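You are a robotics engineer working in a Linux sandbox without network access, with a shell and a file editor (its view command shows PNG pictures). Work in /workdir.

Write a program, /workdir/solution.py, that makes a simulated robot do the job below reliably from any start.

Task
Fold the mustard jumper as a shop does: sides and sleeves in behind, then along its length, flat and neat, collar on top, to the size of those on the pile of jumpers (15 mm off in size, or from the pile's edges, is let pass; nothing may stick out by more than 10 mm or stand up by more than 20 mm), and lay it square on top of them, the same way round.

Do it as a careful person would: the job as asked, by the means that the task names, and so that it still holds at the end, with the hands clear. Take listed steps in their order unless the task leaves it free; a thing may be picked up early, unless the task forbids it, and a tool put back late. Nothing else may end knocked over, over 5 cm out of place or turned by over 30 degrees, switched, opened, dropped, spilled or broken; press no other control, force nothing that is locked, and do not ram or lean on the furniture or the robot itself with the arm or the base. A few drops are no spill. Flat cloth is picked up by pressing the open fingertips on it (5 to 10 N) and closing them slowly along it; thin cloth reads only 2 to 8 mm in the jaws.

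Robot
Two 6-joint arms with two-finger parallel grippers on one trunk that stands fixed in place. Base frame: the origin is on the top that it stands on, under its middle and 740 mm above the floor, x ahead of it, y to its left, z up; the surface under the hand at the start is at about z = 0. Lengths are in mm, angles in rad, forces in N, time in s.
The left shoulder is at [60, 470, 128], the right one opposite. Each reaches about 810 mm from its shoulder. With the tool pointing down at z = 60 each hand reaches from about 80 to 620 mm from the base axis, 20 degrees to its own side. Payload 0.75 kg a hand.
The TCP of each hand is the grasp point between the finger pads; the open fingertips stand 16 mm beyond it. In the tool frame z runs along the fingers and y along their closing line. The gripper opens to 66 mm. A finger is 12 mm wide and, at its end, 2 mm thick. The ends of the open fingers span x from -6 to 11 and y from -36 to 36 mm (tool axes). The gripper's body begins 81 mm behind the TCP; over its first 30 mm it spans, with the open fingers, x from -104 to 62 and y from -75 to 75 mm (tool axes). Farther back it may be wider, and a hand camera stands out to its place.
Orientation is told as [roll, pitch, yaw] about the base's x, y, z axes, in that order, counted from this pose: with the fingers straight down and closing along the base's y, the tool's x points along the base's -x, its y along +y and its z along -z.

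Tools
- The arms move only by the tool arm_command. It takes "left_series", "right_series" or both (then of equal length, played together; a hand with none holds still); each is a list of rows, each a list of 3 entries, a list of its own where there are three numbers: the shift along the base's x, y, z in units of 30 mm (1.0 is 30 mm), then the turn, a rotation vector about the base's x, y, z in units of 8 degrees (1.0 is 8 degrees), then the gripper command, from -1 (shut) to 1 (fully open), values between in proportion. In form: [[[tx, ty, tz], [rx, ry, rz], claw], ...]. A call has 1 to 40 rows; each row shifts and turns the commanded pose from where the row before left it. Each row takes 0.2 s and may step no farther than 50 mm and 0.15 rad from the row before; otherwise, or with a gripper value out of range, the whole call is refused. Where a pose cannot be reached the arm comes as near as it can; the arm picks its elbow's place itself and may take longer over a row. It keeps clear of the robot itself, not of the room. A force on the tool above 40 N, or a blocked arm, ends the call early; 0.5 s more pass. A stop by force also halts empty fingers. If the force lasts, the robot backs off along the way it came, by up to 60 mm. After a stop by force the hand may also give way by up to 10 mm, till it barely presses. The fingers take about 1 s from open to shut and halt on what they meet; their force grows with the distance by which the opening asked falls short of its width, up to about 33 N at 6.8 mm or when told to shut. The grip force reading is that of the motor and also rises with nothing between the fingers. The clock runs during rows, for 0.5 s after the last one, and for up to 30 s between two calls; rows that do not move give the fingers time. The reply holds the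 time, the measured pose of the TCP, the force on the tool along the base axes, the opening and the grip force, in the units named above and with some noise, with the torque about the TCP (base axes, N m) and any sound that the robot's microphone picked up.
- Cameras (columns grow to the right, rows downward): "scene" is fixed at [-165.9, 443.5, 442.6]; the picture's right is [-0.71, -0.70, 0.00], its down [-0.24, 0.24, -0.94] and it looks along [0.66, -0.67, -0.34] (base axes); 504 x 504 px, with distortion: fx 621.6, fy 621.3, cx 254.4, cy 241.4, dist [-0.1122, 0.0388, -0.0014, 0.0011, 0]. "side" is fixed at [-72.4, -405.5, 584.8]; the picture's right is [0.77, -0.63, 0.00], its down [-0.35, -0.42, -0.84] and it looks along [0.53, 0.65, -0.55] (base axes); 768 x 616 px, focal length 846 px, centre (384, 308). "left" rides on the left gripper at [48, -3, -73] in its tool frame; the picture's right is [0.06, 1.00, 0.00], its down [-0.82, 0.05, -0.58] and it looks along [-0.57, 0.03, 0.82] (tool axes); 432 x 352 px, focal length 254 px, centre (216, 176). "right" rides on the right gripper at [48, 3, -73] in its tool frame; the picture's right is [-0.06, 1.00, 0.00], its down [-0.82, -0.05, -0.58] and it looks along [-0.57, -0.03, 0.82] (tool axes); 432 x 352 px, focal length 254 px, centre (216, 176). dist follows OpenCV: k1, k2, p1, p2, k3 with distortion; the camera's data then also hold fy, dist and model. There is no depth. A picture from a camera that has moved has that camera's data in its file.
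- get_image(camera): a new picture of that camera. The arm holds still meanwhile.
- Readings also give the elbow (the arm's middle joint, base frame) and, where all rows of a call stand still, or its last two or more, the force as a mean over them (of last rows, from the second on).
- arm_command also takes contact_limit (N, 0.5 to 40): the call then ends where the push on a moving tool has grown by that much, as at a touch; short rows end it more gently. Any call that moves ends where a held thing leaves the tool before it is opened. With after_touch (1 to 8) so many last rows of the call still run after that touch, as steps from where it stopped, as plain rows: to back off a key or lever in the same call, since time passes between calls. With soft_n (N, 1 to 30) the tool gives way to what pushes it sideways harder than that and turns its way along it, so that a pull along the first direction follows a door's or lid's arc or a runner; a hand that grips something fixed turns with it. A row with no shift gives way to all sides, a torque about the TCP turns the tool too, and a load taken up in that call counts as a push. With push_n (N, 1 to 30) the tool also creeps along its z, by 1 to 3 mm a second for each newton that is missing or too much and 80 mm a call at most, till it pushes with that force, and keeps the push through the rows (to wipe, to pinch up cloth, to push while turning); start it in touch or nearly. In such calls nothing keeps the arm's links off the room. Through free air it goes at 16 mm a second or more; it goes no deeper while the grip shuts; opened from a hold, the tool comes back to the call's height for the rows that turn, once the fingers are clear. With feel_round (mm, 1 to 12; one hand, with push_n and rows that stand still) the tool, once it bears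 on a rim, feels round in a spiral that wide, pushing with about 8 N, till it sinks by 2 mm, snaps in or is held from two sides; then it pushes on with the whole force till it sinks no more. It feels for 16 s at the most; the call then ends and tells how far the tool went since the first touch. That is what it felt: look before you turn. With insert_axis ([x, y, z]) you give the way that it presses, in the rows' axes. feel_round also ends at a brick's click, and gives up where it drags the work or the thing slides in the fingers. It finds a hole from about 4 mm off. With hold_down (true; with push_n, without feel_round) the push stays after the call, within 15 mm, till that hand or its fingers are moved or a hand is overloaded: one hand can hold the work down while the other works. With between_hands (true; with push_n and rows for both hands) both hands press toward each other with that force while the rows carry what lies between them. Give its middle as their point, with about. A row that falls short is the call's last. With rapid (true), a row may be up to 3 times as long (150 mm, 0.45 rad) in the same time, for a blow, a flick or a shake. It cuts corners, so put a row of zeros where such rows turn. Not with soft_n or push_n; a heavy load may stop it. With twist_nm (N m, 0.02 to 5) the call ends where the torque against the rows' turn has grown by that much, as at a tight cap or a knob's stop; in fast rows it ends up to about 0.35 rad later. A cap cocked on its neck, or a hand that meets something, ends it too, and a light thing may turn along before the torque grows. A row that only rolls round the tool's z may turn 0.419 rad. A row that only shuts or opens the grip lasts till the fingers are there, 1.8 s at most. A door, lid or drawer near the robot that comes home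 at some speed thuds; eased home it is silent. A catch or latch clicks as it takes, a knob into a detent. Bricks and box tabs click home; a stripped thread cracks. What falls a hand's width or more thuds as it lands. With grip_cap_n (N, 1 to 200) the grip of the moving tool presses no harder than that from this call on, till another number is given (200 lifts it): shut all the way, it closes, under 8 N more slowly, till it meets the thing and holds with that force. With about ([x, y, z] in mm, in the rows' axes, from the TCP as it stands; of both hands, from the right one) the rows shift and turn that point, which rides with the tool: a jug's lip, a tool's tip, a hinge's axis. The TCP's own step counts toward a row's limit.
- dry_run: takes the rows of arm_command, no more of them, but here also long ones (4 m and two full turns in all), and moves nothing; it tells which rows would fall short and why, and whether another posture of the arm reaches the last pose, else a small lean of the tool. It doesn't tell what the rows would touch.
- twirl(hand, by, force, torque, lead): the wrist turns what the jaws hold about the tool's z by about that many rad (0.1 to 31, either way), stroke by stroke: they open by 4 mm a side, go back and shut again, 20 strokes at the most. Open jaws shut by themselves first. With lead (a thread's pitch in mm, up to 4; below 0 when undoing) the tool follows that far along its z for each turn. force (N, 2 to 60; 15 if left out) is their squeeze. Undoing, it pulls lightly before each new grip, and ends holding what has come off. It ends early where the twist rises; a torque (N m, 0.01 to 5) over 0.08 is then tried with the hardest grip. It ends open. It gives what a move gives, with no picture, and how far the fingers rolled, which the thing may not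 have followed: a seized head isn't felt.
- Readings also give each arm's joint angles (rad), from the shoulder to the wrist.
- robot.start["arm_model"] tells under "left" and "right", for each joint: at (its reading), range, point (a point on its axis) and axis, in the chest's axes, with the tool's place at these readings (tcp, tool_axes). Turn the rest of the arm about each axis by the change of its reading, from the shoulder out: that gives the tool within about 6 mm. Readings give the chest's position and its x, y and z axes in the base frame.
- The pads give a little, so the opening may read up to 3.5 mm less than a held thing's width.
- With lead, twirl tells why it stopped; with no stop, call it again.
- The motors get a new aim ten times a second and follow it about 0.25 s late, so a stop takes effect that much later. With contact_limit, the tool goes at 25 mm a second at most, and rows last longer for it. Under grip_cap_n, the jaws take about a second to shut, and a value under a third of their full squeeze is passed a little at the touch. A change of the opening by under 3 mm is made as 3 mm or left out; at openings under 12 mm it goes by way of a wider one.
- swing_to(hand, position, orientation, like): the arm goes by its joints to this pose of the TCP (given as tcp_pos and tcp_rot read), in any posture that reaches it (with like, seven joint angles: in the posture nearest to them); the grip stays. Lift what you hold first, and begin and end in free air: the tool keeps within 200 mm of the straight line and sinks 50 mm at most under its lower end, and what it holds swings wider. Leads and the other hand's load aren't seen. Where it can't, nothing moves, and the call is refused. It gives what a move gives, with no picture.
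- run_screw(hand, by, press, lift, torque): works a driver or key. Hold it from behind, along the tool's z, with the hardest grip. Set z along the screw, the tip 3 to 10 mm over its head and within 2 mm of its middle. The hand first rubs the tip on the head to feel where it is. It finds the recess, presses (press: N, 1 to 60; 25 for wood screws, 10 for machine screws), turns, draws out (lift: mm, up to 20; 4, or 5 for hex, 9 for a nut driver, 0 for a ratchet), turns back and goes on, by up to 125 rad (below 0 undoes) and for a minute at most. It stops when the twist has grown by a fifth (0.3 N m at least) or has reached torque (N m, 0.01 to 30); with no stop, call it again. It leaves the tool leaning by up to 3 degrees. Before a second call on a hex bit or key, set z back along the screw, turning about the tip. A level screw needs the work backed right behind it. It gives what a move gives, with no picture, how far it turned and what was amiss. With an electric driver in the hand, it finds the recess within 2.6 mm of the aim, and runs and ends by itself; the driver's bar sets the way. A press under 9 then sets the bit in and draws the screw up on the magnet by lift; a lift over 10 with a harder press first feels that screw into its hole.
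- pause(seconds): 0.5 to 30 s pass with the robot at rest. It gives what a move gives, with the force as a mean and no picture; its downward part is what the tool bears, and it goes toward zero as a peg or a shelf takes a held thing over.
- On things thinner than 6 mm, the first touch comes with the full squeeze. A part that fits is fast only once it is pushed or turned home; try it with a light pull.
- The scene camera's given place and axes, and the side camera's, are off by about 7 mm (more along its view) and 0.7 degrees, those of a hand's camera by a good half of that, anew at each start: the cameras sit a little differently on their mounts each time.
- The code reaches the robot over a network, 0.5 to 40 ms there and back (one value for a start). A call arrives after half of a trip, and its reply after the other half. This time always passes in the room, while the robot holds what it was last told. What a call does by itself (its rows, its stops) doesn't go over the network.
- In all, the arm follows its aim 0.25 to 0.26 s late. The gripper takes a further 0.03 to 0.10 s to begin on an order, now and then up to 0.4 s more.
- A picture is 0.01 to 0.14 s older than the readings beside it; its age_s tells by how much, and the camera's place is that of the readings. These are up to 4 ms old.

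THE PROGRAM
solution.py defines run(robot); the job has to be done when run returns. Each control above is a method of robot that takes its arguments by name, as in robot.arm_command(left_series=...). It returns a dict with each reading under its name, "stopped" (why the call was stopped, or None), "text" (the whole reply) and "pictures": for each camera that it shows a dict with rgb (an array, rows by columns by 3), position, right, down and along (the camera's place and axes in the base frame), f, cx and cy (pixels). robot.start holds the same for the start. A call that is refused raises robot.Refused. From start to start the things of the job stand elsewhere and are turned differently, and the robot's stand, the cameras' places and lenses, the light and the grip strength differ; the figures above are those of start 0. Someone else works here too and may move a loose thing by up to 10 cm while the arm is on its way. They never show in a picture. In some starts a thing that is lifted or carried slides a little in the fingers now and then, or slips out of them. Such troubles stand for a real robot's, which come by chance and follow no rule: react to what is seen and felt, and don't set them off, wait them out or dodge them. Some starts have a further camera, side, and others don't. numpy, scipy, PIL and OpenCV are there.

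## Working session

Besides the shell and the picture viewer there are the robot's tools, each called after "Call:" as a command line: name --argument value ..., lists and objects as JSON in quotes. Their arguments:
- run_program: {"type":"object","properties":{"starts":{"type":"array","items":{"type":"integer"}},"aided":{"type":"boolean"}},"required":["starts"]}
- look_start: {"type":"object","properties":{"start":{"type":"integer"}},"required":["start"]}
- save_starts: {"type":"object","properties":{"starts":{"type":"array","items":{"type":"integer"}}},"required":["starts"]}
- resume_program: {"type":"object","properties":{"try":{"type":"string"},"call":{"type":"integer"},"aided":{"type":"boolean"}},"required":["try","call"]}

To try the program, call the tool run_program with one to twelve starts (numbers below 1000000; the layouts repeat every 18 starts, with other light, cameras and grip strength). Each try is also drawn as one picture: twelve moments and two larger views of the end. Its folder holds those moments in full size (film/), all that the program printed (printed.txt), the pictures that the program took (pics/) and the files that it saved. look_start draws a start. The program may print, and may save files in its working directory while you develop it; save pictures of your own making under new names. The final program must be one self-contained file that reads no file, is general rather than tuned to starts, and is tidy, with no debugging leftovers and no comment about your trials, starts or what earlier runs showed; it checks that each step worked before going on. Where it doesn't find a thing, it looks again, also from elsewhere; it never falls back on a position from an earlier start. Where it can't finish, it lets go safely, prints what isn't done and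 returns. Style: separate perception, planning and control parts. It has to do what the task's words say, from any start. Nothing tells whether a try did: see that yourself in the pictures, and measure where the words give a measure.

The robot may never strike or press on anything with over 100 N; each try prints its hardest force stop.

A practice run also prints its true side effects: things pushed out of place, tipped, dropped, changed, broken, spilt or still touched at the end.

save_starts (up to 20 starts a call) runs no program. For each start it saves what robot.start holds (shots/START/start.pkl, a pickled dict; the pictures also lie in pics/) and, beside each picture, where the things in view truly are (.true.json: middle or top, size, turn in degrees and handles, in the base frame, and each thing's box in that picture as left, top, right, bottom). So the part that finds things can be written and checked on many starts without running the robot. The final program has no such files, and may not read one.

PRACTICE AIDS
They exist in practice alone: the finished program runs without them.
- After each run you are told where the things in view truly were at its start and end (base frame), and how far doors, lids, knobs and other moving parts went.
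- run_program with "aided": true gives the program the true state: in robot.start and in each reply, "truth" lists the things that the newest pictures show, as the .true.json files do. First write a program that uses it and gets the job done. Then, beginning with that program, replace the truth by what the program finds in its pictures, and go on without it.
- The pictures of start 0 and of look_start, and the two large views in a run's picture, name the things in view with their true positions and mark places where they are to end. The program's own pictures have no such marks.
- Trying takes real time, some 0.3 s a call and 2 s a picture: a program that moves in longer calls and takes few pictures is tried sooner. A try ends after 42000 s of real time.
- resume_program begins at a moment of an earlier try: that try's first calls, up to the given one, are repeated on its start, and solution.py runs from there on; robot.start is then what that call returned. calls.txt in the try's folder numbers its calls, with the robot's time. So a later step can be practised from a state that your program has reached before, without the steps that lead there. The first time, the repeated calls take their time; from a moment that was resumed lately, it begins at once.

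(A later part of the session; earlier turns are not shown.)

```bash
cd /workdir/dev; cat src/c_planning.py src/d_control.py
```

```text
# ---------------------------------------------------------------------------------------------
# Planning
# ---------------------------------------------------------------------------------------------

WORK_X = 140                    # where the neck lies best for both hands
PARKING = Frame(290, -155, -3)  # where the packet waits for the pile
# Between these places of the pile both hands reach over it without leaning further.
LOADING = Frame(305, 155, -12), Frame(345, 160, -24)
SPLAY = 30                      # two hands that work side by side lean apart by this
SLEEVE_CREASE = -11             # its heading in the jumper's frame
FOLDED_SLEEVE_REACH = 220
WAIST = 336
# The cloth that a crease and its pinch use up.
SLEEVE_SLACK, SHOULDER_SLACK, WAIST_SLACK, LENGTH_SLACK = 30, 16, 0, 26
FOLD_GRIP = (32, 13)            # the packet is pinched this far from its sides and its fold
# Once the packet is laid down, its fold lies this far beyond each hand's pinch.
FOLD_OVERHANG = {"left": 29, "right": 25}
DRIFT = -2                      # it lands this far to the left of the hands' middle
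PUSH_BEND = 0.18                # a pushed pile follows curves up to this, in degrees a mm
CALIBRATION_POSES = ((-90, 150, 260, 0, -15, -15), (-60, 130, 250, 50, -20, -20),
                     (-130, 120, 170, 10, 20, -20), (-70, 230, 230, -60, 0, 0),
                     (70, 150, 200, -120, -10, 15), (20, 260, 150, -90, 15, 0))
# The fold's way up from the table, as (u, v, z), and down onto the pile, as (u, z, roll).
LIFT = ((3, 0, 40), (18, 0, 90), (42, 0, 140), (62, 0, 180), (68, 15, 212), (55, 65, 250))
DRAPE = ((-162, 139, 0), (-112, 137, 6), (-62, 113, 14), (-32, 87, 20), (-12, 60, 26), (0, 34, 30))


@dataclass
class Carry:
    """Each hand pinches at the first pose of its way and lets go at the last."""
    ways: dict
    opening: float
    withdraw: tuple = (0, 0, 18)
    release: float = 22


def mirrored(wish, side):
    return np.asarray(wish, float) * [1, side, 1, side, 1, side]


def calibration_poses(centre):
    return [{hand: mirrored(wish, SIDE[hand]) + [centre[0], centre[1] / 2, 0, 0, 0, 0]
             for hand in HANDS} for wish in CALIBRATION_POSES]


def survey_pose(arm, frame, half_width, stagger):
    """Above the hand's own edge of the jumper, or as near to that as the arm reaches. The hands
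    are staggered, so that each sees past its fingers to one end."""
    side = SIDE[arm.hand]
    ahead = stagger * side * (1 if frame.y > 0 else -1)
    wish = frame.pose((ahead, side * half_width), 330, -side * 90, -2)
    while arm.stretch(wish) > EASY_REACH - 5 and wish[2] > 200:
        wish += [0, 8 * np.sign(arm.shoulder[1] - wish[1]), -6, 0, 0, 0]
    return wish


def uncrossed(wishes):
    """The same poses, with each hand drawn out to its own side of the other."""
    if len(wishes) < 2:
        return wishes
    gap = wishes["left"][1] - wishes["right"][1]
    outward = max(0, 110 - gap / 2) if gap < 90 else 0
    return {hand: wish + [0, SIDE[hand] * outward, 0, 0, 0, 0] for hand, wish in wishes.items()}


def aside_pose(hand, middle_y):
    return pose((290, middle_y + SIDE[hand] * 360), 260, -SIDE[hand] * 90)


def overhead_poses(arm, frame, z, offsets, half_size=135):
    """Poses with the camera at these offsets over the frame and all round it in view."""
    def poses(heading):
        for offset in offsets:
            pitch = -np.degrees(np.arctan2(half_size + offset, z - 90))
            camera = np.r_[frame.origin + offset * direction(heading), z]
            tips = camera + tool_axes(heading, pitch, 0) @ CAMERA_TO_TIPS
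            yield pose(tips, tips[2], heading, pitch)

    def awkwardness(heading):
        twist = abs(heading - bearing(frame.origin - arm.shoulder[:2]))
        lean = max(np.linalg.norm(turn_between(arm.leaned(wish), tool_axes(*wish[3:])))
                   for wish in poses(heading))
        return np.degrees(lean) + 0.01 * abs(heading) + max(0, twist - 140)

    return list(poses(min((frame.heading + turn for turn in (-180, -90, 0, 90)), key=awkwardness)))


def arch(start, end, height, power, count):
    """A way over a crease, flatter than a half circle so that the cloth stays slack. The hand
    rolls only on the way down."""
    angles = np.linspace(0, np.pi, count + 1)
    radii = (np.abs(np.cos(angles)) ** power + np.sin(angles) ** power) ** (-1 / power)
    way = np.linspace(start, end, count + 1)
    way[:, :2] = (start[:2] + end[:2]) / 2 - np.outer(radii * np.cos(angles), (end - start)[:2] / 2)
    way[:, 2] += height * radii * np.sin(angles)
    way[:, 5] = np.interp(angles / np.pi, [0.4, 0.9], [start[5], end[5]])
    return way


def sleeve_fold(shape, frame, side):
    """The cuff goes across the back, over a crease through the armpit."""
    points = frame.local(shape.points) * [1, side]
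    root = ARMPIT + [-48, 18]
    lengths = np.linalg.norm(points - root, axis=1) * (points[:, 1] > FOLDED_SLEEVE_REACH - 20)
    cuff = points[lengths > lengths.max() - 8].mean(axis=0)
    pick = cuff - 7 * unit(cuff - root)
    normal = direction(SLEEVE_CREASE + 90)
    span = 2 * (pick - ARMPIT) @ normal - SLEEVE_SLACK
    place = pick - span * normal
    way = arch(frame.pose(pick * [1, side], 4, -side * 40),
               frame.pose(place * [1, side], 14, side * (40 + 2 * SLEEVE_CREASE), 0, side * 35),
               0.24 * span, 1.7, 14)
    beyond_cuff = direction(frame.heading + side * (2 * SLEEVE_CREASE - 50))
    return Carry({HAND_ON[side]: way}, 30, (*20 * beyond_cuff, 12))


def side_fold(shape, frame, side, width, last):
    """The far hand takes the shoulder, the near one the waist. The first crease lies half the
    width from the middle, and the last one the whole width from the first."""
    points = frame.local(shape.points) * [1, side]
    shoulder = points[np.argmax(points @ direction(135)), 0] + 14
    ways = {}
    for hand, u, slack, z, turn, roll in ((HAND_ON[-side], shoulder, SHOULDER_SLACK, 24, 38, 30),
                                          (HAND_ON[side], WAIST, WAIST_SLACK, 16, 0, 8)):
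        far_edge, edge = np.sort(side * shape.across(frame, u))
        crease = width + far_edge if last else width / 2 + np.clip((far_edge + edge) / 4, -6, 6)
        v = edge - 8
        span = max(2 * (v - crease) - slack, 50)
        ways[hand] = arch(frame.pose((u, side * v), 4, side * turn),
                          frame.pose((u, side * (v - span)), z, -side * turn, 0, side * roll),
                          0.4 * span, 1.6, 10)
    return Carry(ways, 26, (*-8 * side * frame.axes[1], 18))


def length_fold(shape, frame, length):
    """Both corners of the hem go up to the collar."""
    top = frame.local(shape.points)[:, 0].min()
    edges = shape.across(frame, 340)
    ways = {}
    for hand, side in SIDE.items():
        v = side * ((side * edges).max() - 16)
        hem = shape.along(frame, v)[1] - 9
        span = 2 * (hem - top - length) - LENGTH_SLACK
        ways[hand] = arch(frame.pose((hem, v), 4, -side * 90, SPLAY),
                          frame.pose((hem - span, v), 30, -side * 90, SPLAY, side * 15),
                          0.38 * span, 1.5, 16)
    return Carry(ways, 32, (*-14 * frame.axes[0], 10))


def gliding(start, goal, grips, z):
    """Ways for hands that stay at their (u, v) while the frame goes from start to goal."""
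    count = int(max(np.linalg.norm(goal.origin - start.origin) / 15,
                    abs(goal.heading - start.heading) / 5)) + 2
    frames = [start.toward(goal, share) for share in np.linspace(0, 1, count)]
    return {hand: np.array([frame.pose(uv, z, turn, pitch) for frame in frames])
            for hand, (uv, turn, pitch) in grips.items()}


def side_by_side(u, v, half_gap):
    return {hand: ((u, v + side * half_gap), -side * 90, SPLAY) for hand, side in SIDE.items()}


def pull(shape, frame, goal):
    """Two pressing hands draw the jumper toward the goal by its leading edge."""
    along, across = frame.local(goal.origin)
    if abs(along) > max(0.8 * abs(across), 20):
        u = 65 if along < 0 else 310
        grips = side_by_side(u, shape.across(frame, u).mean(), 65)
        goal = frame.moved(along, np.clip(across, -0.7 * abs(along), 0.7 * abs(along)),
                           goal.heading - frame.heading)
    else:
        side = 1 if across > 0 else -1
        v = side * (min((side * shape.across(frame, u)).max() for u in (90, 280)) - 40)
        far = 1 if frame.toward(goal, 0.5).world((280, v))[1] > 0 else -1
        grips = {HAND_ON[far]: ((280, v), -far * 90, 20), HAND_ON[-far]: ((90, v), far * 90, 20)}
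    return gliding(frame, goal, grips, 8), goal


def turning_stroke(packet, goal):
    """Two pressing hands take the packet toward the goal, by a quarter turn at the most."""
    strokes = np.ceil(max(abs(goal.heading - packet.heading), 1) / 90)
    end = packet.toward(goal, 1 / strokes)
    end = replace(end, x=max(end.x, goal.x))
    turn = end.heading - packet.heading
    return gliding(replace(packet, heading=-turn / 2), replace(end, heading=turn / 2),
                   side_by_side(0, 0, 58), 22), end


def push_course(start, goal):
    """A pushed pile goes square to the pushed face, so it has to be steered to its goal.
    Gives the way that face looks, the curve's bends at both ends, and how badly they serve."""
    chord = goal.origin - start.origin
    length, turn = np.linalg.norm(chord), goal.heading - start.heading
    face = 90 * round(wrapped(bearing(chord) - start.heading - turn / 2) / 90)
    slant = wrapped(bearing(chord) - start.heading - face)
    first, last = np.meshgrid(*[np.linspace(-PUSH_BEND, PUSH_BEND, 41) * length] * 2)
    cost = (length * np.radians((2 * first + last) / 6 - slant)) ** 2 \
        + ((first + last) / 2 - turn) ** 2 + 1000 * (first ** 2 + last ** 2) / length ** 2
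    return face, first.flat[cost.argmin()], last.flat[cost.argmin()], cost.min()


def loading_place(home):
    """The pile's frame for loading, turned so that one push takes it home again."""
    places = [Frame.toward(*LOADING, share) for share in np.linspace(0, 1, 7)]
    return min(places, key=lambda place: push_course(place, home)[-1])


def pile_push(start, goal, half_size):
    """The left hand's way behind one face of the pile, and where that takes the pile."""
    face, first, last, _ = push_course(start, goal)
    chord = goal.origin - start.origin
    shares = np.linspace(0, 1, int(np.linalg.norm(chord) / 15) + 2)
    headings = start.heading + first * shares + (last - first) * shares ** 2 / 2
    steps = direction(face + (headings[1:] + headings[:-1]) / 2).T
    course = np.vstack([np.zeros(2), np.cumsum(steps, axis=0)])
    course *= chord @ course[-1] / (course[-1] @ course[-1])
    frames = [Frame(*(start.origin + xy), heading) for xy, heading in zip(course, headings)]
    behind = -direction(face) * half_size
    lean = (face, 32) if face in (0, -90) else (face - 180 * np.sign(face), -32)
    way = [frame.pose(behind, 6, *lean) for frame in frames]
    clear = [frame.pose(behind - 42 * direction(face), 6, *lean) for frame in (start, frames[-1])]
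    return np.array([clear[0], *way, clear[1]]), frames[-1]


def over_far_edge(pile, z):
    return {hand: pile.frame.pose((pile.length / 2, side * 55), z, -side * 90, SPLAY)
            for hand, side in SIDE.items()}


def transfer(shape, packet, pile, pile_top, far_edges):
    """The packet hangs from its fold and is trailed over the pile, collar first."""
    frame = packet.frame
    edges = shape.across(frame, -packet.length / 2 + 25)
    middle, half_gap = edges.mean(), max(np.ptp(edges) / 2 - FOLD_GRIP[0], 54)
    hanging = pile_top + packet.length + 22
    ways = {}
    for hand, side in SIDE.items():
        grip = middle + side * half_gap
        fold = shape.along(frame, grip)[0] + FOLD_GRIP[1]
        way = [frame.pose((fold + u, grip + v), z, -side * 90, SPLAY)
               for u, v, z in ((0, 0, 10), *LIFT)]
        release = far_edges[hand] - FOLD_OVERHANG[hand]
        course = [(-115, -150, hanging, 0), (-135, -55, hanging - 10, 0),
                  (-135, 0, pile_top + 146, 0)]
        course += [(release + u, 0, pile_top + z, trail) for u, z, trail in DRAPE]
        beside = side * (half_gap - 1) - DRIFT
        way += [pile.pose((u, v + beside), z, -side * 90, SPLAY, -side * trail)
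                for u, v, z, trail in course]
        ways[hand] = np.array(way)
    return Carry(ways, 46, (*26 * pile.axes[0], 18), 32)


def pats(frame, z):
    """Places for both hands to press the packet flat: at its fold, then in its middle."""
    return [{hand: frame.pose((u, side * 55), z, -side * 90, SPLAY) for hand, side in SIDE.items()}
            for u in (45, -10)]


def nudges(frame, bulges, half_width, depth, z):
    """Ways for both hands to close in on the sides, twice, so that four fingertips cover each.
    They go this deep where the side bulges, and only up to it elsewhere."""
    middle = np.clip(bulges[:, 0].mean(), -18, 18)
    ends = {side: half_width - depth if (side * bulges[:, 1] > 0).any() else half_width + 6
            for side in (1, -1)}
    return [{hand: [frame.pose((u, side * v), z, -side * 90, 10)
                    for v in (half_width + 42, half_width + 22, ends[side])]
             for hand, side in SIDE.items()}
            for u in (middle + FULL_OPENING / 4, middle - FULL_OPENING / 4)]


# ---------------------------------------------------------------------------------------------
# Control
# ---------------------------------------------------------------------------------------------

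ROW_SHIFT, ROW_TURN, ROWS_PER_CALL = 49, 0.147, 40
SHIFT_UNIT, TURN_UNIT = 30, np.radians(8)
OUT_OF_REACH = re.compile(r"(left|right) hand out of reach\D*(\d+)")
SHORTFALLS = 4                  # so many rows out of reach end a move
SAG = 6                         # a hand comes to rest this far below what its motors are told
CLEAR_HEIGHT = 130
HOVER = 75
EMPTY_GAP = 0.9
JOINT_FRICTION = 8              # shows as a force though the hand touches nothing


class Hands:
    """Moves the true fingertips of both arms."""

    def __init__(self, robot):
        self.robot = robot
        self.arms = {hand: Arm(robot.start, hand) for hand in HANDS}
        self.opening = dict.fromkeys(HANDS, FULL_OPENING)
        self.command = {hand: (arm.read_tcp, arm.read_axes) for hand, arm in self.arms.items()}
        self.aim, self.trim = {}, {}
        for hand in HANDS:
            self.take_stock(hand)

    def take_stock(self, hand):
        """The aim starts afresh from where the hand is."""
        arm = self.arms[hand]
        heading, roll, pitch = Rotation.from_matrix(arm.axes @ FINGERS_DOWN).as_euler("ZXY", True)
        known = self.aim[hand][3] if hand in self.aim else 0
        self.aim[hand] = pose(arm.tips, arm.tips[2], known + wrapped(heading - known), -pitch, roll)
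        self.trim[hand] = np.zeros(6)

    def look(self, hand):
        return View(self.robot.get_image(camera=hand)["pictures"][hand], self.arms[hand])

    def move(self, ways, step=45, opening=None, hold=0):
        """The hands pass their waypoints together."""
        ways = {hand: np.vstack([self.aim[hand], way]) for hand, way in ways.items()}
        legs = np.diff(np.array(list(ways.values())), axis=1)
        counts = np.maximum(np.linalg.norm(legs[..., :3], axis=-1) / step,
                            np.linalg.norm(legs[..., 3:], axis=-1) / 8).max(axis=0)
        counts = np.maximum(np.ceil(counts - 1e-6), 1).astype(int)
        stations = np.concatenate([leg + np.arange(1, n + 1) / n for leg, n in enumerate(counts)])
        stations = np.r_[stations, [stations[-1]] * hold]
        commands = {}
        for hand, way in ways.items():
            wishes = np.array([np.interp(stations, range(len(way)), part) for part in way.T]).T
            commands[hand] = self._commands(hand, wishes)
            self.aim[hand] = way[-1]
            if opening is not None:
                self.opening[hand] = opening
        self._play(commands)

    def _commands(self, hand, wishes):
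        arm, trim = self.arms[hand], self.trim[hand]
        joints, commands = arm.joints, []
        for wish in wishes:
            tcp, axes, joints = arm.command_for(wish[:3] + trim[:3],
                                                rotation(trim[3:]) @ arm.leaned(wish), joints)
            commands.append((tcp, axes))
        return commands

    def _play(self, commands):
        """A row that is out of reach ends its call; the next call goes on from there."""
        targets = [dict(zip(commands, target)) for target in zip(*commands.values())]
        shortfalls = 0
        while targets and shortfalls < SHORTFALLS:
            rows, targets = self._rows(targets)
            short = self._send(rows[:ROWS_PER_CALL])
            played = min(len(rows), ROWS_PER_CALL, *short.values())
            self.command.update(targets[played - 1])
            targets = targets[played:]
            for hand in short:
                self._anchor(hand)
                shortfalls += 1
        lag = max(np.linalg.norm(self.command[h][0] - self.arms[h].read_tcp) for h in commands)
        if targets or lag > 55:
            self._give_up(commands, "a hand fell short of its aim")

    def _rows(self, targets):
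        """Rows that lead through the targets, and what is commanded after each of them."""
        rows, stops = [], [self.command]
        for target in targets:
            steps = {hand: (tcp - stops[-1][hand][0], turn_between(stops[-1][hand][1], axes))
                     for hand, (tcp, axes) in target.items()}
            parts = int(max(max(np.linalg.norm(shift) / ROW_SHIFT, np.linalg.norm(turn) / ROW_TURN)
                            for shift, turn in steps.values())) + 1
            for _ in range(parts):
                row, stop = {}, {}
                for hand, (shift, turn) in steps.items():
                    still = np.linalg.norm(shift) < 0.3 and np.linalg.norm(turn) < 0.002
                    shift, turn = np.zeros((2, 3)) if still else (shift / parts, turn / parts)
                    tcp, axes = stops[-1][hand]
                    stop[hand] = (tcp + shift, rotation(turn) @ axes)
                    row[hand] = [(shift / SHIFT_UNIT).tolist(), (turn / TURN_UNIT).tolist(),
                                 2 * self.opening[hand] / FULL_OPENING - 1]
                rows.append(row)
                stops.append(stop)
        return rows, stops[1:]

    def _send(self, rows):
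        """Gives, for each hand that could not reach a row, the number of that row."""
        hands = list(rows[0])
        try:
            reply = self.robot.arm_command(**{hand + "_series": [row[hand] for row in rows]
                                              for hand in hands})
        except self.robot.Refused as refusal:
            self._give_up(hands, f"a move was refused: {refusal}")
        for arm in self.arms.values():
            arm.read(reply)
        if reply["stopped"]:
            self._give_up(hands, f"a move was stopped: {reply['stopped']}")
        return {hand: int(row) for hand, row in OUT_OF_REACH.findall(reply["text"])}

    def _anchor(self, hand):
        """After a call that ended early, command the very pose that the hand is in."""
        arm = self.arms[hand]
        with suppress(self.robot.Refused):
            arm.read(self.robot.swing_to(hand=hand, **arm.posture))
        self.command[hand] = (arm.read_tcp - [0, 0, SAG], arm.read_axes)

    def _give_up(self, hands, reason):
        for hand in hands:
            self.take_stock(hand)
            self._anchor(hand)
        raise Setback(reason)

    def travel(self, goals, hold=0):
        """Up into free air, clear of each other, and to the goals with open fingers."""
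        def free(wishes):
            return {hand: raised(wish, max(wish[2], CLEAR_HEIGHT)) for hand, wish in wishes.items()}

        here = {hand: self.aim[hand] for hand in goals}
        stops = [here]
        for stop in (free(here), uncrossed(free(here)), uncrossed(free(goals)), free(goals), goals):
            if any(np.any(stop[hand] != stops[-1][hand]) for hand in goals):
                stops.append(stop)
        self.move({hand: [stop[hand] for stop in stops[1:] or stops] for hand in goals},
                  opening=FULL_OPENING, hold=hold)

    def grip(self, hands, opening):
        self.move({hand: self.aim[hand] for hand in hands}, opening=opening)

    def settle(self, hands, tolerance=1.5):
        """Trim away the soft joints' miss over the table."""
        for _ in range(3):
            late = {}
            for hand in hands:
                arm, aim = self.arms[hand], self.aim[hand]
                shift = (aim[:3] - arm.tips) * [1, 1, 0]
                turn = turn_between(arm.axes, arm.leaned(aim))
                if max(np.linalg.norm(shift), 50 * np.linalg.norm(turn)) > tolerance:
                    limit = np.repeat([15, 0.06], 3)
                    self.trim[hand] = np.clip(self.trim[hand] + np.r_[shift, 0.7 * turn],
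                                              -limit, limit)
                    late[hand] = aim
            if not late:
                return
            self.move(late)

    def level(self, heights):
        """Bring the fingertips to these heights, whatever the joints give."""
        for _ in range(3):
            misses = {hand: z - self.arms[hand].tips[2] for hand, z in heights.items()}
            late = {hand: raised(self.aim[hand], self.aim[hand][2] + np.clip(miss, -10, 10))
                    for hand, miss in misses.items() if abs(miss) > 2.5}
            if not late:
                return
            self.move(late)

    def press(self, goals, force, opening):
        """From above the goals, the fingertips come down till they press with this force."""
        self.move({hand: raised(goal, goal[2] + 14) for hand, goal in goals.items()}, step=22,
                  opening=opening)
        self.settle(goals)
        free = {hand: self.arms[hand].support for hand in goals}
        self.move({hand: raised(goal, goal[2] + 1) for hand, goal in goals.items()}, step=7)
        while True:
            lower = {}
            for hand, goal in goals.items():
                arm, aim = self.arms[hand], self.aim[hand]
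                push = arm.support - free[hand]
                if arm.tips[2] < goal[2] + 7:
                    push = max(push, arm.tips[2] - aim[2] - 14)
                else:
                    push -= JOINT_FRICTION
                if push < force and aim[2] > goal[2] - 35:
                    step = np.interp(np.linalg.norm(arm.tips - arm.shoulder), [380, 600], [2.5, 6])
                    lower[hand] = raised(aim, aim[2] - step)
            if not lower:
                return
            self.move(lower)

    def holding(self, hands):
        return all(self.arms[hand].gap > EMPTY_GAP for hand in hands)

    def pinch(self, plan, force):
        """Pinch the cloth at the ways' starts; a hand that misses it tries farther in."""
        empty = plan.ways
        for inward in (0, 6, 12):
            if inward:
                self.let_go(empty, plan.opening)
            self.press({hand: way[0] + np.r_[inward * unit((way[3] - way[0])[:2]), 0, 0, 0, 0]
                        for hand, way in empty.items()}, force, plan.opening)
            self.grip(empty, 0)
            self.grip(empty, 0)
            empty = {hand: way for hand, way in plan.ways.items() if not self.holding([hand])}
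            if not empty:
                return
        raise Setback("the fingers missed the cloth")

    def carry(self, plan, force):
        """Pinch the cloth, take it along the ways and let go; after a mishap, put it back."""
        self.pinch(plan, force)
        for hand, way in plan.ways.items():
            self.aim[hand] = way[0]
        try:
            self.move({hand: [*way[1:-1], raised(way[-1], way[-1][2] + 8)]
                       for hand, way in plan.ways.items()}, step=25)
            if not self.holding(plan.ways):
                raise Setback("the cloth slipped out of the fingers")
        except Setback:
            self._retrace(plan.ways)
            raise
        self.settle(plan.ways, 3)
        self.level({hand: way[-1][2] for hand, way in plan.ways.items()})
        self.let_go(plan.ways, plan.release, plan.withdraw)

    def _retrace(self, ways):
        if any(self.holding([hand]) for hand in ways):
            misses = sum(np.linalg.norm(way[:, :3] - self.arms[hand].tips, axis=1)
                         for hand, way in ways.items())
            self.move({hand: way[misses.argmin()::-1] for hand, way in ways.items()}, step=25)

    def let_go(self, hands, opening=30, withdraw=(0, 0, 18)):
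        self.grip(hands, opening)
        away = np.array([[*withdraw, 0, 0, 0], [*withdraw[:2], 65, 0, 0, 0]])
        self.move({hand: self.aim[hand] + away for hand in hands}, step=17)

    def drag(self, ways, force):
        """Press on something with open fingertips and slide it along the ways."""
        self.press({hand: way[0] for hand, way in ways.items()}, force, FULL_OPENING)
        self.move({hand: [raised(wish, self.aim[hand][2]) for wish in way[1:]]
                   for hand, way in ways.items()}, step=18)
        self.move({hand: raised(way[-1], way[-1][2] + 60) for hand, way in ways.items()}, step=20)

    def pat(self, goals, force):
        """Press straight down and lift again; gives the heights at which the fingers bore."""
        self.press(goals, force, FULL_OPENING)
        heights = {hand: self.arms[hand].tips[2] for hand in goals}
        self.move({hand: raised(goal, goal[2] + 45) for hand, goal in goals.items()}, step=20)
        return heights

    def nudge(self, ways):
        """Line up at the ways' middle poses, push slowly on to their ends and draw back."""
        self.move({hand: way[:2] for hand, way in ways.items()}, step=20)
        self.settle(ways, 3)
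        self.level({hand: way[1][2] for hand, way in ways.items()})
        for index, step in ((2, 8), (0, 20)):
            self.move({hand: raised(way[index], self.aim[hand][2]) for hand, way in ways.items()},
                      step=step)

    def shove(self, hand, way):
        """Push along the way with the open fingertips just clear of the table."""
        arm = self.arms[hand]
        self.travel({hand: raised(way[0], CLEAR_HEIGHT + 40)})
        self.press({hand: way[0]}, 4, FULL_OPENING)
        level = z = min(arm.tips[2], way[0][2]) + 2
        for first in range(1, len(way) - 1, 3):
            self.move({hand: [raised(wish, z) for wish in way[first:-1][:3]]}, step=16)
            if arm.tips[2] > level + 10:
                self.move({hand: raised(way[first - 1], arm.tips[2])}, step=16)
                raise Setback("the fingers ride up what they push")
            z -= np.clip(0.7 * (arm.tips[2] - level), -3, 4)
        self.move({hand: [raised(way[-1], z) for z in (level + 10, CLEAR_HEIGHT + 40)]}, step=25)
```

```bash
cd /workdir/dev; cat src/a_base.py src/b_perception.py
```

```text
"""Fold the mustard jumper as a shop does and lay it square on the pile.

The jumper lies face down. Its sleeves and sides are folded in, then the hem goes over the
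collar. The packet is turned round, hung from its fold by both hands and draped on the pile,
which brings the collar on top. Only one arm reaches the pile's place, so the pile is slid
nearer for that and pushed back afterwards.

Lengths are in mm, forces in N, and angles in degrees except for joints and rotation vectors.
"""
import re
from contextlib import suppress
from dataclasses import dataclass, replace

import cv2
import numpy as np
from scipy.ndimage import map_coordinates
from scipy.optimize import least_squares
from scipy.spatial.transform import Rotation

HANDS = ("left", "right")
SIDE = {"left": 1, "right": -1}
HAND_ON = {1: "left", -1: "right"}


class Setback(Exception):
    """A move went wrong in a way that a new look and another try may mend."""


class Unfinished(Exception):
    """The job cannot be taken any further."""


# ---------------------------------------------------------------------------------------------
# Geometry
# ---------------------------------------------------------------------------------------------

def direction(heading):
    return np.array([np.cos(np.radians(heading)), np.sin(np.radians(heading))])


def bearing(vector):
    return np.degrees(np.arctan2(vector[1], vector[0]))


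def wrapped(angle, period=360):
    return (angle + period / 2) % period - period / 2


def unit(vector):
    return np.asarray(vector, float) / np.linalg.norm(vector)


def rotation(vector):
    angle = np.linalg.norm(vector)
    if angle < 1e-12:
        return np.eye(3)
    x, y, z = np.asarray(vector) / angle
    cross = np.array([[0, -z, y], [z, 0, -x], [-y, x, 0]])
    return np.eye(3) + np.sin(angle) * cross + (1 - np.cos(angle)) * cross @ cross


def turn_between(start, end):
    return Rotation.from_matrix(end @ start.T).as_rotvec()


def densified(corners, step):
    edges = zip(corners, np.roll(corners, -1, axis=0))
    return np.vstack([np.linspace(a, b, int(np.linalg.norm(b - a) / step) + 1, endpoint=False)
                      for a, b in edges])


@dataclass(frozen=True)
class Frame:
    """A place on the table; u runs along its heading and v to the left of that."""
    x: float
    y: float
    heading: float

    @property
    def origin(self):
        return np.array([self.x, self.y])

    @property
    def axes(self):
        return np.array([direction(self.heading), direction(self.heading + 90)])

    def world(self, uv):
        return self.origin + np.asarray(uv) @ self.axes

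    def local(self, xy):
        return (np.asarray(xy) - self.origin) @ self.axes.T

    def moved(self, u=0.0, v=0.0, turn=0.0):
        return Frame(*self.world([u, v]), self.heading + turn)

    def toward(self, goal, share):
        return Frame(*(self.origin + share * (goal.origin - self.origin)),
                     self.heading + share * (goal.heading - self.heading))

    def is_near(self, other, distance, angle):
        return (np.linalg.norm(other.origin - self.origin) <= distance
                and abs(other.heading - self.heading) <= angle)

    def pose(self, uv, z, turn=0.0, pitch=0.0, roll=0.0):
        return pose(self.world(uv), z, self.heading + turn, pitch, roll)


@dataclass(frozen=True)
class Box:
    """A rectangle round the origin of a frame, at the height of its outline."""
    frame: Frame
    length: float
    width: float
    height: float

    def distance(self, xy):
        beyond = np.abs(self.frame.local(xy)) - [self.length / 2, self.width / 2]
        return beyond.max(axis=-1)


class Shape:
    """A closed outline, with the signed distance to it (negative inside)."""
    MARGIN = 160

    def __init__(self, points):
        self.points = np.asarray(points, float)
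        self.corner = np.floor(self.points.min(axis=0)) - self.MARGIN
        size = (self.points.max(axis=0) + self.MARGIN - self.corner).astype(int)
        inside = np.zeros(size, np.uint8)
        polygon = np.round((self.points - self.corner)[:, ::-1] * 16).astype(np.int32)
        cv2.fillPoly(inside, [polygon], 1, shift=4)
        self.centroid = self.corner + np.argwhere(inside).mean(axis=0)
        field = (cv2.distanceTransform(1 - inside, cv2.DIST_L2, cv2.DIST_MASK_PRECISE)
                 - cv2.distanceTransform(inside, cv2.DIST_L2, cv2.DIST_MASK_PRECISE))
        self.field = cv2.GaussianBlur(field, (0, 0), 1.0).astype(float)

    def distance(self, xy):
        cells = np.moveaxis(np.asarray(xy) - self.corner, -1, 0)
        return map_coordinates(self.field, cells, order=1, mode="nearest")

    def across(self, frame, u):
        """The lowest and highest v of the outline at this u."""
        return self._span(frame.local(self.points), u)

    def along(self, frame, v):
        """The lowest and highest u of the outline at this v."""
        return self._span(frame.local(self.points)[:, ::-1], v)

    @staticmethod
    def _span(points, at):
        cut = points[np.abs(points[:, 0] - at) < 4, 1]
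        if len(cut) == 0:
            raise Setback("the jumper's outline is not as expected")
        return np.array([cut.min(), cut.max()])


# ---------------------------------------------------------------------------------------------
# Arm model
# ---------------------------------------------------------------------------------------------

FINGERS_DOWN = np.diag([-1.0, 1.0, -1.0])
FINGERTIPS = np.array([2.5, 0.0, 16.0])     # from the TCP, in tool axes
CAMERA_TO_TIPS = np.array([-45.5, 0.0, 89.0])
WRIST_TO_TIPS = 216
UPPER_ARM, FOREARM = 306, 300
EASY_REACH = 575                            # shoulder to wrist
FULL_OPENING = 66
MOVING_JOINTS = [0, 1, 3, 4, 5, 6]
SAGGING_JOINTS = [1, 2, 4]
JOINT_MARGINS = np.array([[0.03, 0.03, 0.35, 0.03, 0.03, 0.03], [-0.03] * 6])
# Likely size of an arm's errors: joint offsets, sag under load, the camera's shift and turn.
ERROR_SIZES = np.array([0.04] * 6 + [0.004] * 3 + [4.0] * 3 + [0.01] * 3)


def pose(xy, z, heading, pitch=0.0, roll=0.0):
    """A wish for the fingertips. The hand's camera looks toward the heading; pitch points
    the fingers that way and roll to the left of it."""
    return np.array([xy[0], xy[1], z, heading, pitch, roll], float)


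def raised(wish, z):
    return np.r_[wish[:2], z, wish[3:]]


def tool_axes(heading, pitch, roll):
    return Rotation.from_euler("ZXY", [heading, roll, -pitch], degrees=True).as_matrix() \
        @ FINGERS_DOWN


class Arm:
    """Kinematics of one arm, with the errors that lie between its readings and the truth."""

    def __init__(self, start, hand):
        model, chest = start["arm_model"][hand], np.array(start["chest position"])
        self.hand = hand
        self.rest = np.array(model["at"])[MOVING_JOINTS]
        self.limits = np.array(model["range"])[MOVING_JOINTS]
        self.pivots = np.array(model["point"])[MOVING_JOINTS] + chest
        self.hinges = np.array([unit(model["axis"][j]) for j in MOVING_JOINTS])
        self.rest_tcp = np.array(model["tcp"]) + chest
        self.rest_axes = Rotation.from_matrix(np.array(model["tool_axes"]).T).as_matrix()
        self.shoulder = self.pivots[1]
        self.errors = np.zeros(len(ERROR_SIZES))
        self.read(start)

    def read(self, reply):
        self.posture = {"position": reply[self.hand + "_tcp_pos"],
                        "orientation": reply[self.hand + "_tcp_rot"],
                        "like": reply[self.hand + "_joint angles"]}
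        self.joints = np.array(self.posture["like"])[MOVING_JOINTS]
        self.read_tcp = np.array(self.posture["position"])
        turn = Rotation.from_euler("xyz", self.posture["orientation"])
        self.read_axes = turn.as_matrix() @ FINGERS_DOWN
        self.gap = reply[self.hand + "_finger_gap"]
        self.support = reply[self.hand + "_force"][2]
        self.correct(self.errors)

    def correct(self, errors):
        self.errors = errors
        tcp, self.axes = self.truly(self.read_tcp, self.read_axes, self.joints, errors)
        self.tips = tcp + self.axes @ FINGERTIPS

    def chain(self, joints):
        """TCP, tool axes, and each joint's pivot and hinge."""
        turn, shift, pivots, hinges = np.eye(3), np.zeros(3), [], []
        for hinge, pivot, angle in zip(self.hinges, self.pivots, joints - self.rest):
            pivots.append(turn @ pivot + shift)
            hinges.append(turn @ hinge)
            step = rotation(hinge * angle)
            shift = turn @ (pivot - step @ pivot) + shift
            turn = turn @ step
        return turn @ self.rest_tcp + shift, turn @ self.rest_axes, np.array(pivots), \
            np.array(hinges)

    def offsets(self, joints, errors):
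        """True joint angles less the read ones."""
        tcp, axes, pivots, hinges = self.chain(joints)
        masses = np.array([(pivots[1] + pivots[2]) / 2, (pivots[2] + pivots[4]) / 2,
                           tcp + axes @ [10, 0, -110]])
        weights = np.array([8.0, 8.0, 9.0])
        offsets = errors[:6].copy()
        for first, joint in enumerate(SAGGING_JOINTS):
            lever = weights[first:] @ (masses[first:] - pivots[joint]) / 1000
            offsets[joint] += errors[6 + first] * (hinges[joint] @ [-lever[1], lever[0], 0])
        return offsets

    def truly(self, position, axes, joints, errors):
        """Where something on the hand truly is, given where it is read to be."""
        read_tcp, read_axes = self.chain(joints)[:2]
        true_tcp, true_axes = self.chain(joints + self.offsets(joints, errors))[:2]
        turn = true_axes @ read_axes.T
        return true_tcp + turn @ (position - read_tcp), turn @ axes

    def command_for(self, tips, axes, joints):
        """The TCP, axes and joints to ask for so that the fingertips truly get there, or as near
        as the joints' ranges let them."""
        tcp = tips - axes @ FINGERTIPS
        offsets = self.offsets(joints, self.errors)
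        low, high = self.limits.T + offsets + JOINT_MARGINS
        joints = np.clip(joints + offsets, low, high)
        for _ in range(60):
            now, now_axes, pivots, hinges = self.chain(joints)
            miss = np.r_[tcp - now, 200 * turn_between(now_axes, axes)]
            if np.linalg.norm(miss) < 0.2:
                break
            jacobian = np.vstack([np.cross(hinges, now - pivots).T, 200 * hinges.T])
            jacobian *= np.where(jacobian.T @ miss > 0, joints < high, joints > low)
            step = np.linalg.solve(jacobian.T @ jacobian + 100 * np.eye(6), jacobian.T @ miss)
            joints = np.clip(joints + step / max(1, np.abs(step).max() / 0.3), low, high)
        joints = joints - self.offsets(joints, self.errors)
        return *self.chain(joints)[:2], joints

    def stretch(self, wish):
        """Distance from the shoulder to the wrist."""
        wrist = wish[:3] - WRIST_TO_TIPS * tool_axes(*wish[3:])[:, 2]
        return np.linalg.norm(wrist - self.shoulder)

    def leaned(self, wish):
        """The tool axes nearest to the wish that are in reach and clear the table."""
        pitch, roll = np.meshgrid(wish[4] + np.arange(-45, 56), wish[5] + np.arange(-75, 76))
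        a, b = np.radians(pitch), np.radians(roll)
        fingers = np.stack([np.sin(a), np.cos(a) * np.sin(b), -np.cos(a) * np.cos(b)], -1)
        fingers = fingers @ rotation([0, 0, np.radians(wish[3])]).T
        wrist = wish[:3] - WRIST_TO_TIPS * fingers - self.shoulder
        stretch = np.linalg.norm(wrist, axis=-1)
        radius = np.linalg.norm(wrist[..., :2], axis=-1)
        elbow = (stretch ** 2 + FOREARM ** 2 - UPPER_ARM ** 2) / (2 * FOREARM * stretch)
        slope = np.arctan2(wrist[..., 2], radius) - np.arccos(np.clip(elbow, -1, 1))
        outward = (wrist[..., :2] * fingers[..., :2]).sum(-1) / radius
        bend = np.arccos(np.clip(np.cos(slope) * outward + np.sin(slope) * fingers[..., 2], -1, 1))
        body = (max(wish[2], 0) - 75 * np.abs(np.sin(b))
                + (97 * np.cos(a) + np.minimum(104 * np.sin(a), -62 * np.sin(a))) * np.cos(b))
        breaches = ((stretch - EASY_REACH) / 4, (bend - 2.05) / 0.02, (170 - radius) / 10,
                    (14 - body) / 3)
        cost = ((pitch - wish[4]) / 35) ** 2 + ((roll - wish[5]) / 15) ** 2 \
            + sum(np.maximum(0, breach) ** 2 for breach in breaches)
        best = np.unravel_index(cost.argmin(), cost.shape)
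        return tool_axes(wish[3], pitch[best], roll[best])


# ---------------------------------------------------------------------------------------------
# Perception
# ---------------------------------------------------------------------------------------------

# The cut of the jumper lying flat: u from the back of the neck to the hem, v to the left.
HALF_CUT = np.array([(1, 0), (-1, 22), (-12, 49), (2, 64), (36, 150), (50, 177), (70, 208),
                     (85, 231), (120, 267), (155, 302), (200, 343), (247, 384), (284, 353),
                     (266, 319), (158, 155), (168, 153), (243, 153), (330, 136), (367, 133)], float)
CUT = Shape(densified(np.vstack([HALF_CUT, (HALF_CUT * [1, -1])[:0:-1]]), 4))
ARMPIT = np.array([158.0, 157.0])
BODY_LENGTH = 367
FLAT_HEIGHT = 2
TIP_WEIGHT = 10                 # a corner counts as this many points of the outline
TIP_CORNERS = np.array([(7.2, -33.5), (-2.4, -33.5), (7.2, 33.5), (-2.4, 33.5)])    # tool axes


def disc(diameter):
    return cv2.getStructuringElement(cv2.MORPH_ELLIPSE, (diameter, diameter))


class View:
    """A hand camera's picture, sorted by colour, and the place that it was taken from."""
    ZOOM = 2

    def __init__(self, picture, arm):
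        self.arm, self.joints = arm, arm.joints
        self.focal = self.ZOOM * np.array([picture["f"], picture.get("fy") or picture["f"]])
        self.centre = self.ZOOM * np.array([picture["cx"], picture["cy"]]) - 0.5
        self.read_position = np.array(picture["position"], float)
        self.read_axes = np.array([picture[key] for key in ("right", "down", "along")]).T
        self.mount, self.tcp = arm.read_axes, arm.read_tcp
        self.correct(arm.errors)
        rgb = cv2.resize(picture["rgb"], None, fx=self.ZOOM, fy=self.ZOOM,
                         interpolation=cv2.INTER_CUBIC)
        if picture.get("dist") is not None:
            lens = np.vstack([np.c_[np.diag(self.focal), self.centre], [0, 0, 1]])
            rgb = cv2.undistort(rgb, lens, np.array(picture["dist"], float))
        hue, saturation, value = cv2.split(cv2.cvtColor(rgb, cv2.COLOR_RGB2HSV))
        yellowish = (hue > 12) & (hue < 34)
        self.hue, self.value = hue.astype(int), value
        self.mustard = yellowish & (saturation > 120) & (value > 60)
        self.coloured = ~yellowish & (saturation > 100) & (np.ptp(rgb, axis=2) > 25)
        self.table = (saturation < 60) & (value > 100)
        dark = ((value < 80) & ~self.coloured).astype(np.uint8)
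        self.hidden = cv2.dilate(cv2.morphologyEx(dark, cv2.MORPH_OPEN, disc(11)), disc(15)) > 0
        self.hidden[:5] = self.hidden[-5:] = self.hidden[:, :5] = self.hidden[:, -5:] = True

    def correct(self, errors):
        position = self.read_position + self.mount @ errors[9:12]
        axes = rotation(self.mount @ errors[12:]) @ self.read_axes
        self.position, self.axes = self.arm.truly(position, axes, self.joints, errors)
        self.in_tool = (position - self.tcp) @ self.mount, self.mount.T @ axes

    def of_hue(self, hue):
        return self.coloured & (np.abs(wrapped(self.hue - hue, 180)) < 14)

    def rays(self, pixels):
        return np.c_[(pixels - self.centre) / self.focal, np.ones(len(pixels))]

    def cast(self, pixels, z):
        """Where the rays through these pixels come down to this height."""
        rays = self.rays(pixels) @ self.axes.T
        drop = np.maximum(-rays[:, 2:], 0.05)
        return self.position[:2] + rays[:, :2] * (self.position[2] - z) / drop

    def at_fingertips(self, pixels):
        """Where the rays through these pixels pass the fingertips, in tool axes."""
        position, axes = self.in_tool
        rays = self.rays(pixels) @ axes.T
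        return position[:2] + rays[:, :2] * (FINGERTIPS[2] - position[2]) / rays[:, 2:]

    def from_above(self, layer, grid, z):
        """A layer of the picture at the grid's places; zero where it is not in view."""
        ahead = (np.dstack([grid, np.full(grid.shape[:2], z)]) - self.position) @ self.axes
        pixels = self.centre + self.focal * ahead[..., :2] / np.maximum(ahead[..., 2:], 1e-3)
        pixels = np.clip(pixels, -10, 1e4).astype(np.float32)
        return cv2.remap(layer.astype(np.uint8), pixels[..., 0], pixels[..., 1], cv2.INTER_NEAREST)

    def edge(self, mask):
        """The pixels at which the mask's large patches are seen to end."""
        contours = cv2.findContours(mask.astype(np.uint8), cv2.RETR_EXTERNAL,
                                    cv2.CHAIN_APPROX_NONE)[0]
        pixels = np.vstack([c[:, 0] for c in contours if cv2.contourArea(c) > 3000]
                           + [np.zeros((0, 2), int)])
        return pixels[~self.hidden[pixels[:, 1], pixels[:, 0]]][::5].astype(float)


def table_grid(centre, reach, step=1.0):
    steps = np.arange(-reach, reach, step)
    return centre + np.stack(np.meshgrid(steps, steps, indexing="ij"), -1)


def outline(mask):
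    """The rows and columns round the mask's largest patch, unless that is small."""
    mask = cv2.morphologyEx(mask.astype(np.uint8), cv2.MORPH_CLOSE, disc(7))
    contours = cv2.findContours(cv2.morphologyEx(mask, cv2.MORPH_OPEN, disc(5)),
                                cv2.RETR_EXTERNAL, cv2.CHAIN_APPROX_NONE)[0]
    largest = max(contours, key=cv2.contourArea, default=None)
    if largest is None or cv2.contourArea(largest) < 8000:
        return None
    return tuple(largest[:, 0, ::-1].T)


def mustard_shape(views, centre, z, carve=True):
    """The jumper's outline from above, and the share of it that is seen to end there."""
    grid = table_grid(centre, 520)
    cloth = np.any([v.from_above(v.mustard & ~v.hidden, grid, z) for v in views], axis=0)
    clear = np.any([v.from_above(~v.mustard & ~v.hidden, grid, z) for v in views], axis=0)
    cells = outline(cloth & ~clear if carve else cloth)
    if cells is None:
        return None, 0.0
    return Shape(grid[cells]), cv2.dilate(clear.astype(np.uint8), disc(7))[cells].mean()


def refined(shape, views, z):
    """The outline, redrawn where these close views look right down on it."""
    grid = table_grid(shape.centroid, np.abs(shape.points - shape.centroid).max() + 30)
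    cloth = shape.distance(grid) < 0
    for view in views:
        steep = np.linalg.norm(grid - view.position[:2], axis=-1) < 0.6 * view.position[2]
        seen = steep & (view.from_above(~view.hidden, grid, z) > 0)
        cloth[seen] = view.from_above(view.mustard, grid, z)[seen]
    cells = outline(cloth)
    return Shape(grid[cells]) if cells else shape


def landmarks(open_sides):
    """The points of the cut that stay on the outline while these sides are not folded."""
    u, v = CUT.points.T
    ends = (u < 20) | (u > 360)
    body = ends | ((u > 250) & (np.abs(v) < 160))
    return CUT.points[(np.isin(np.sign(v), open_sides) & body) | (ends & (np.abs(v) < 62))]


def overhang(shape, frame, side):
    """How far the outline reaches out from the centre line."""
    return (side * frame.local(shape.points)[:, 1]).max()


def align(shape, marks, guess):
    """The frame near the guess that puts the marks on the outline, and their usual miss."""
    shifts = table_grid(np.zeros(2), 128, 8).reshape(-1, 1, 2)
    choices = []
    for turn in range(-30, 31, 5):
        frame = guess.moved(turn=turn)
        frame = Frame(*(frame.origin + guess.world(marks.mean(0)) - frame.world(marks.mean(0))),
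                      frame.heading)
        misses = np.abs(shape.distance(frame.world(marks[::2]) + shifts))
        cost = np.minimum(misses, 25).mean(axis=1)
        choices.append((cost.min(), *(frame.origin + shifts[cost.argmin(), 0]), frame.heading))
    fit = least_squares(lambda x: shape.distance(Frame(*x).world(marks)), min(choices)[1:],
                        loss="cauchy", f_scale=3, x_scale=[1, 1, 0.3])
    return Frame(*fit.x), np.median(np.abs(fit.fun))


def tip_corners(views):
    """The pixels of the open fingertips' corners: all that stays dark in one camera's views."""
    value = np.max([view.value for view in views], axis=0)
    pixels = np.argwhere(cv2.morphologyEx(np.uint8(value < 115), cv2.MORPH_OPEN, disc(3)))[:, ::-1]
    places = views[0].at_fingertips(pixels)
    corners = []
    for corner, upward in zip(TIP_CORNERS, (1.3, -0.12, 1.3, -0.12)):
        near = np.abs(places - corner).max(axis=1) < 16
        if not near.any():
            raise Setback("a fingertip is not in its camera's view")
        reach = pixels[near] @ unit([-np.sign(corner[1]), -upward])
        corners.append(pixels[near][reach > reach.max() - 0.7].mean(axis=0))
    return np.array(corners)


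def calibrate(arms, views, frame):
    """Both arms' errors and the flat jumper's frame, from its outline and the fingertips."""
    edges = [(view, view.edge(view.mustard)) for view in views]
    edges = [(view, pixels[np.abs(CUT.distance(frame.local(view.cast(pixels, FLAT_HEIGHT)))) < 90])
             for view, pixels in edges]
    edges = [(view, pixels) for view, pixels in edges if len(pixels) > 30]

    def errors_in(x):
        return dict(zip(HANDS, x[3:].reshape(2, -1) * ERROR_SIZES))

    def misses(x):
        errors, place, result = errors_in(x), Frame(*x[:3]), []
        for view, pixels in edges:
            view.correct(errors[view.arm.hand])
            points = view.cast(pixels, FLAT_HEIGHT)
            ranges = np.hypot(np.linalg.norm(points - view.position[:2], axis=1), view.position[2])
            result.append(CUT.distance(place.local(points)) * 250 / ranges)
        return result

    def all_misses(x):
        cloth = misses(x)
        tips = [2 * (view.at_fingertips(pixels) - TIP_CORNERS).ravel() for view, pixels in fingers]
        return np.concatenate(cloth + tips * TIP_WEIGHT + [x[3:]])

    own = [[view for view, _ in edges if view.arm is arm] for arm in arms.values()]
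    if min(map(len, own)) < 4:
        raise Setback("the jumper is in too few pictures")
    fingers = [(of_hand[0], tip_corners(of_hand)) for of_hand in own]
    x = np.r_[frame.x, frame.y, frame.heading, np.zeros(2 * len(ERROR_SIZES))]
    for loss, scale in (("soft_l1", 8), ("soft_l1", 1.5), ("cauchy", 1.5)):
        x = least_squares(all_misses, x, loss=loss, f_scale=scale, max_nfev=12).x
    if max(np.median(np.abs(miss)) for miss in misses(x)) > 3:
        raise Setback("the pictures of the jumper do not agree")
    return errors_in(x), Frame(*x[:3])


def fit_box(points_at, guess, free_height=False):
    """The rectangle through an outline; points_at gives the outline for a supposed height."""
    def box_of(x):
        return Box(Frame(*x[:3]), x[3], x[4], x[5] if free_height else guess.height)

    points = points_at(guess.height)
    if len(points) < 60:
        return None
    centre, _, angle = cv2.minAreaRect(points.astype(np.float32))
    frame = Frame(*centre, guess.frame.heading + wrapped(angle - guess.frame.heading, 90))
    x = start = np.r_[frame.x, frame.y, frame.heading, np.ptp(frame.local(points), axis=0) - 10,
                      [guess.height] * free_height]

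    def misses(x):
        box = box_of(x)
        return np.r_[box.distance(points_at(box.height)), 0.2 * (x - start)]

    for scale in (6, 2):
        x = least_squares(misses, x, loss="soft_l1", f_scale=scale).x
    return box_of(x)


def pile_patch(view, z):
    """The middle and the hue of the coloured patch of a pile's size that lies on the table."""
    step = 2.0
    grid = table_grid(view.position[:2], 450, step)
    coloured = view.from_above(view.coloured & ~view.hidden, grid, z)
    coloured = cv2.morphologyEx(coloured, cv2.MORPH_OPEN, disc(7))
    table = view.from_above(view.table & ~view.hidden, grid, z) > 0
    count, labels = cv2.connectedComponents(coloured)
    choices = []
    for label in range(1, count):
        patch = (labels == label).astype(np.uint8)
        ring = cv2.dilate(patch, disc(21)) > cv2.dilate(patch, disc(9))
        if 110 ** 2 < patch.sum() * step ** 2 < 290 ** 2 and table[ring].mean() > 0.55:
            hue = np.bincount(view.from_above(view.hue, grid, z)[patch > 0]).argmax()
            choices.append((table[ring].mean(), *grid[patch > 0].mean(axis=0), hue))
    if not choices:
        return None, None
    _, x, y, hue = max(choices)
    return np.array([x, y]), hue


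def top_box(views, mask_of, guess):
    """The rectangle of the masked top of the pile; several views also give its height."""
    edges = []
    for view in views:
        mask = cv2.morphologyEx(mask_of(view).astype(np.uint8), cv2.MORPH_OPEN, disc(5))
        pixels = view.edge(mask)
        near = np.linalg.norm(view.cast(pixels, guess.height) - guess.frame.origin, axis=1) < 170
        edges.append((view, pixels[near]))
    return fit_box(lambda z: np.vstack([view.cast(pixels, z) for view, pixels in edges]), guess,
                   free_height=len(views) > 1)


def far_end(view, mask, box):
    """The u at which a camera that hovers over the box's far edge sees that edge."""
    u, v = box.frame.local(view.cast(view.edge(mask), box.height)).T
    near = (np.abs(u - box.length / 2) < 25) & (np.abs(v) < box.width / 2 - 25)
    if near.sum() < 10:
        raise Setback("the pile's far edge is not where it was seen")
    return np.median(u[near])


def bulges(view, box, half_width):
    """The (u, v) of the jumper's outline where it stands out beyond this half width."""
    points = box.frame.local(view.cast(view.edge(view.mustard), box.height))
    return points[(np.abs(points[:, 1]) > half_width) & (np.abs(points).max(axis=1) < 140)]


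def collar_turn(view, box):
    """The turn that puts the collar at the near end of the box, found by its ribs and seams."""
    detail = cv2.absdiff(cv2.GaussianBlur(view.value, (0, 0), 2),
                         cv2.GaussianBlur(view.value, (0, 0), 6))
    detail[cv2.dilate(view.hidden.astype(np.uint8), disc(25)) > 0] = 0
    patch = table_grid(np.array([-box.length / 2 + 45, 0]), 28)
    marks = {turn: view.from_above(detail, box.frame.moved(turn=turn).world(patch),
                                   box.height + 10).mean() for turn in (0, 90, 180, -90)}
    return max(marks, key=lambda turn: marks[turn] * (1.5 if turn == 0 else 1))


def mismatch(view, mask, shape, z, around):
    """The share of the mask near this place that clearly contradicts the shape."""
    grid = table_grid(around, 110, 2)
    steep = np.linalg.norm(grid - view.position[:2], axis=-1) < 1.3 * view.position[2]
    distance = shape.distance(grid)
    telling = steep & (np.abs(distance) > 14) & (view.from_above(~view.hidden, grid, z) > 0)
    wrong = (view.from_above(mask, grid, z) > 0) != (distance < 0)
    return wrong[telling].mean() if telling.any() else 0.0
```

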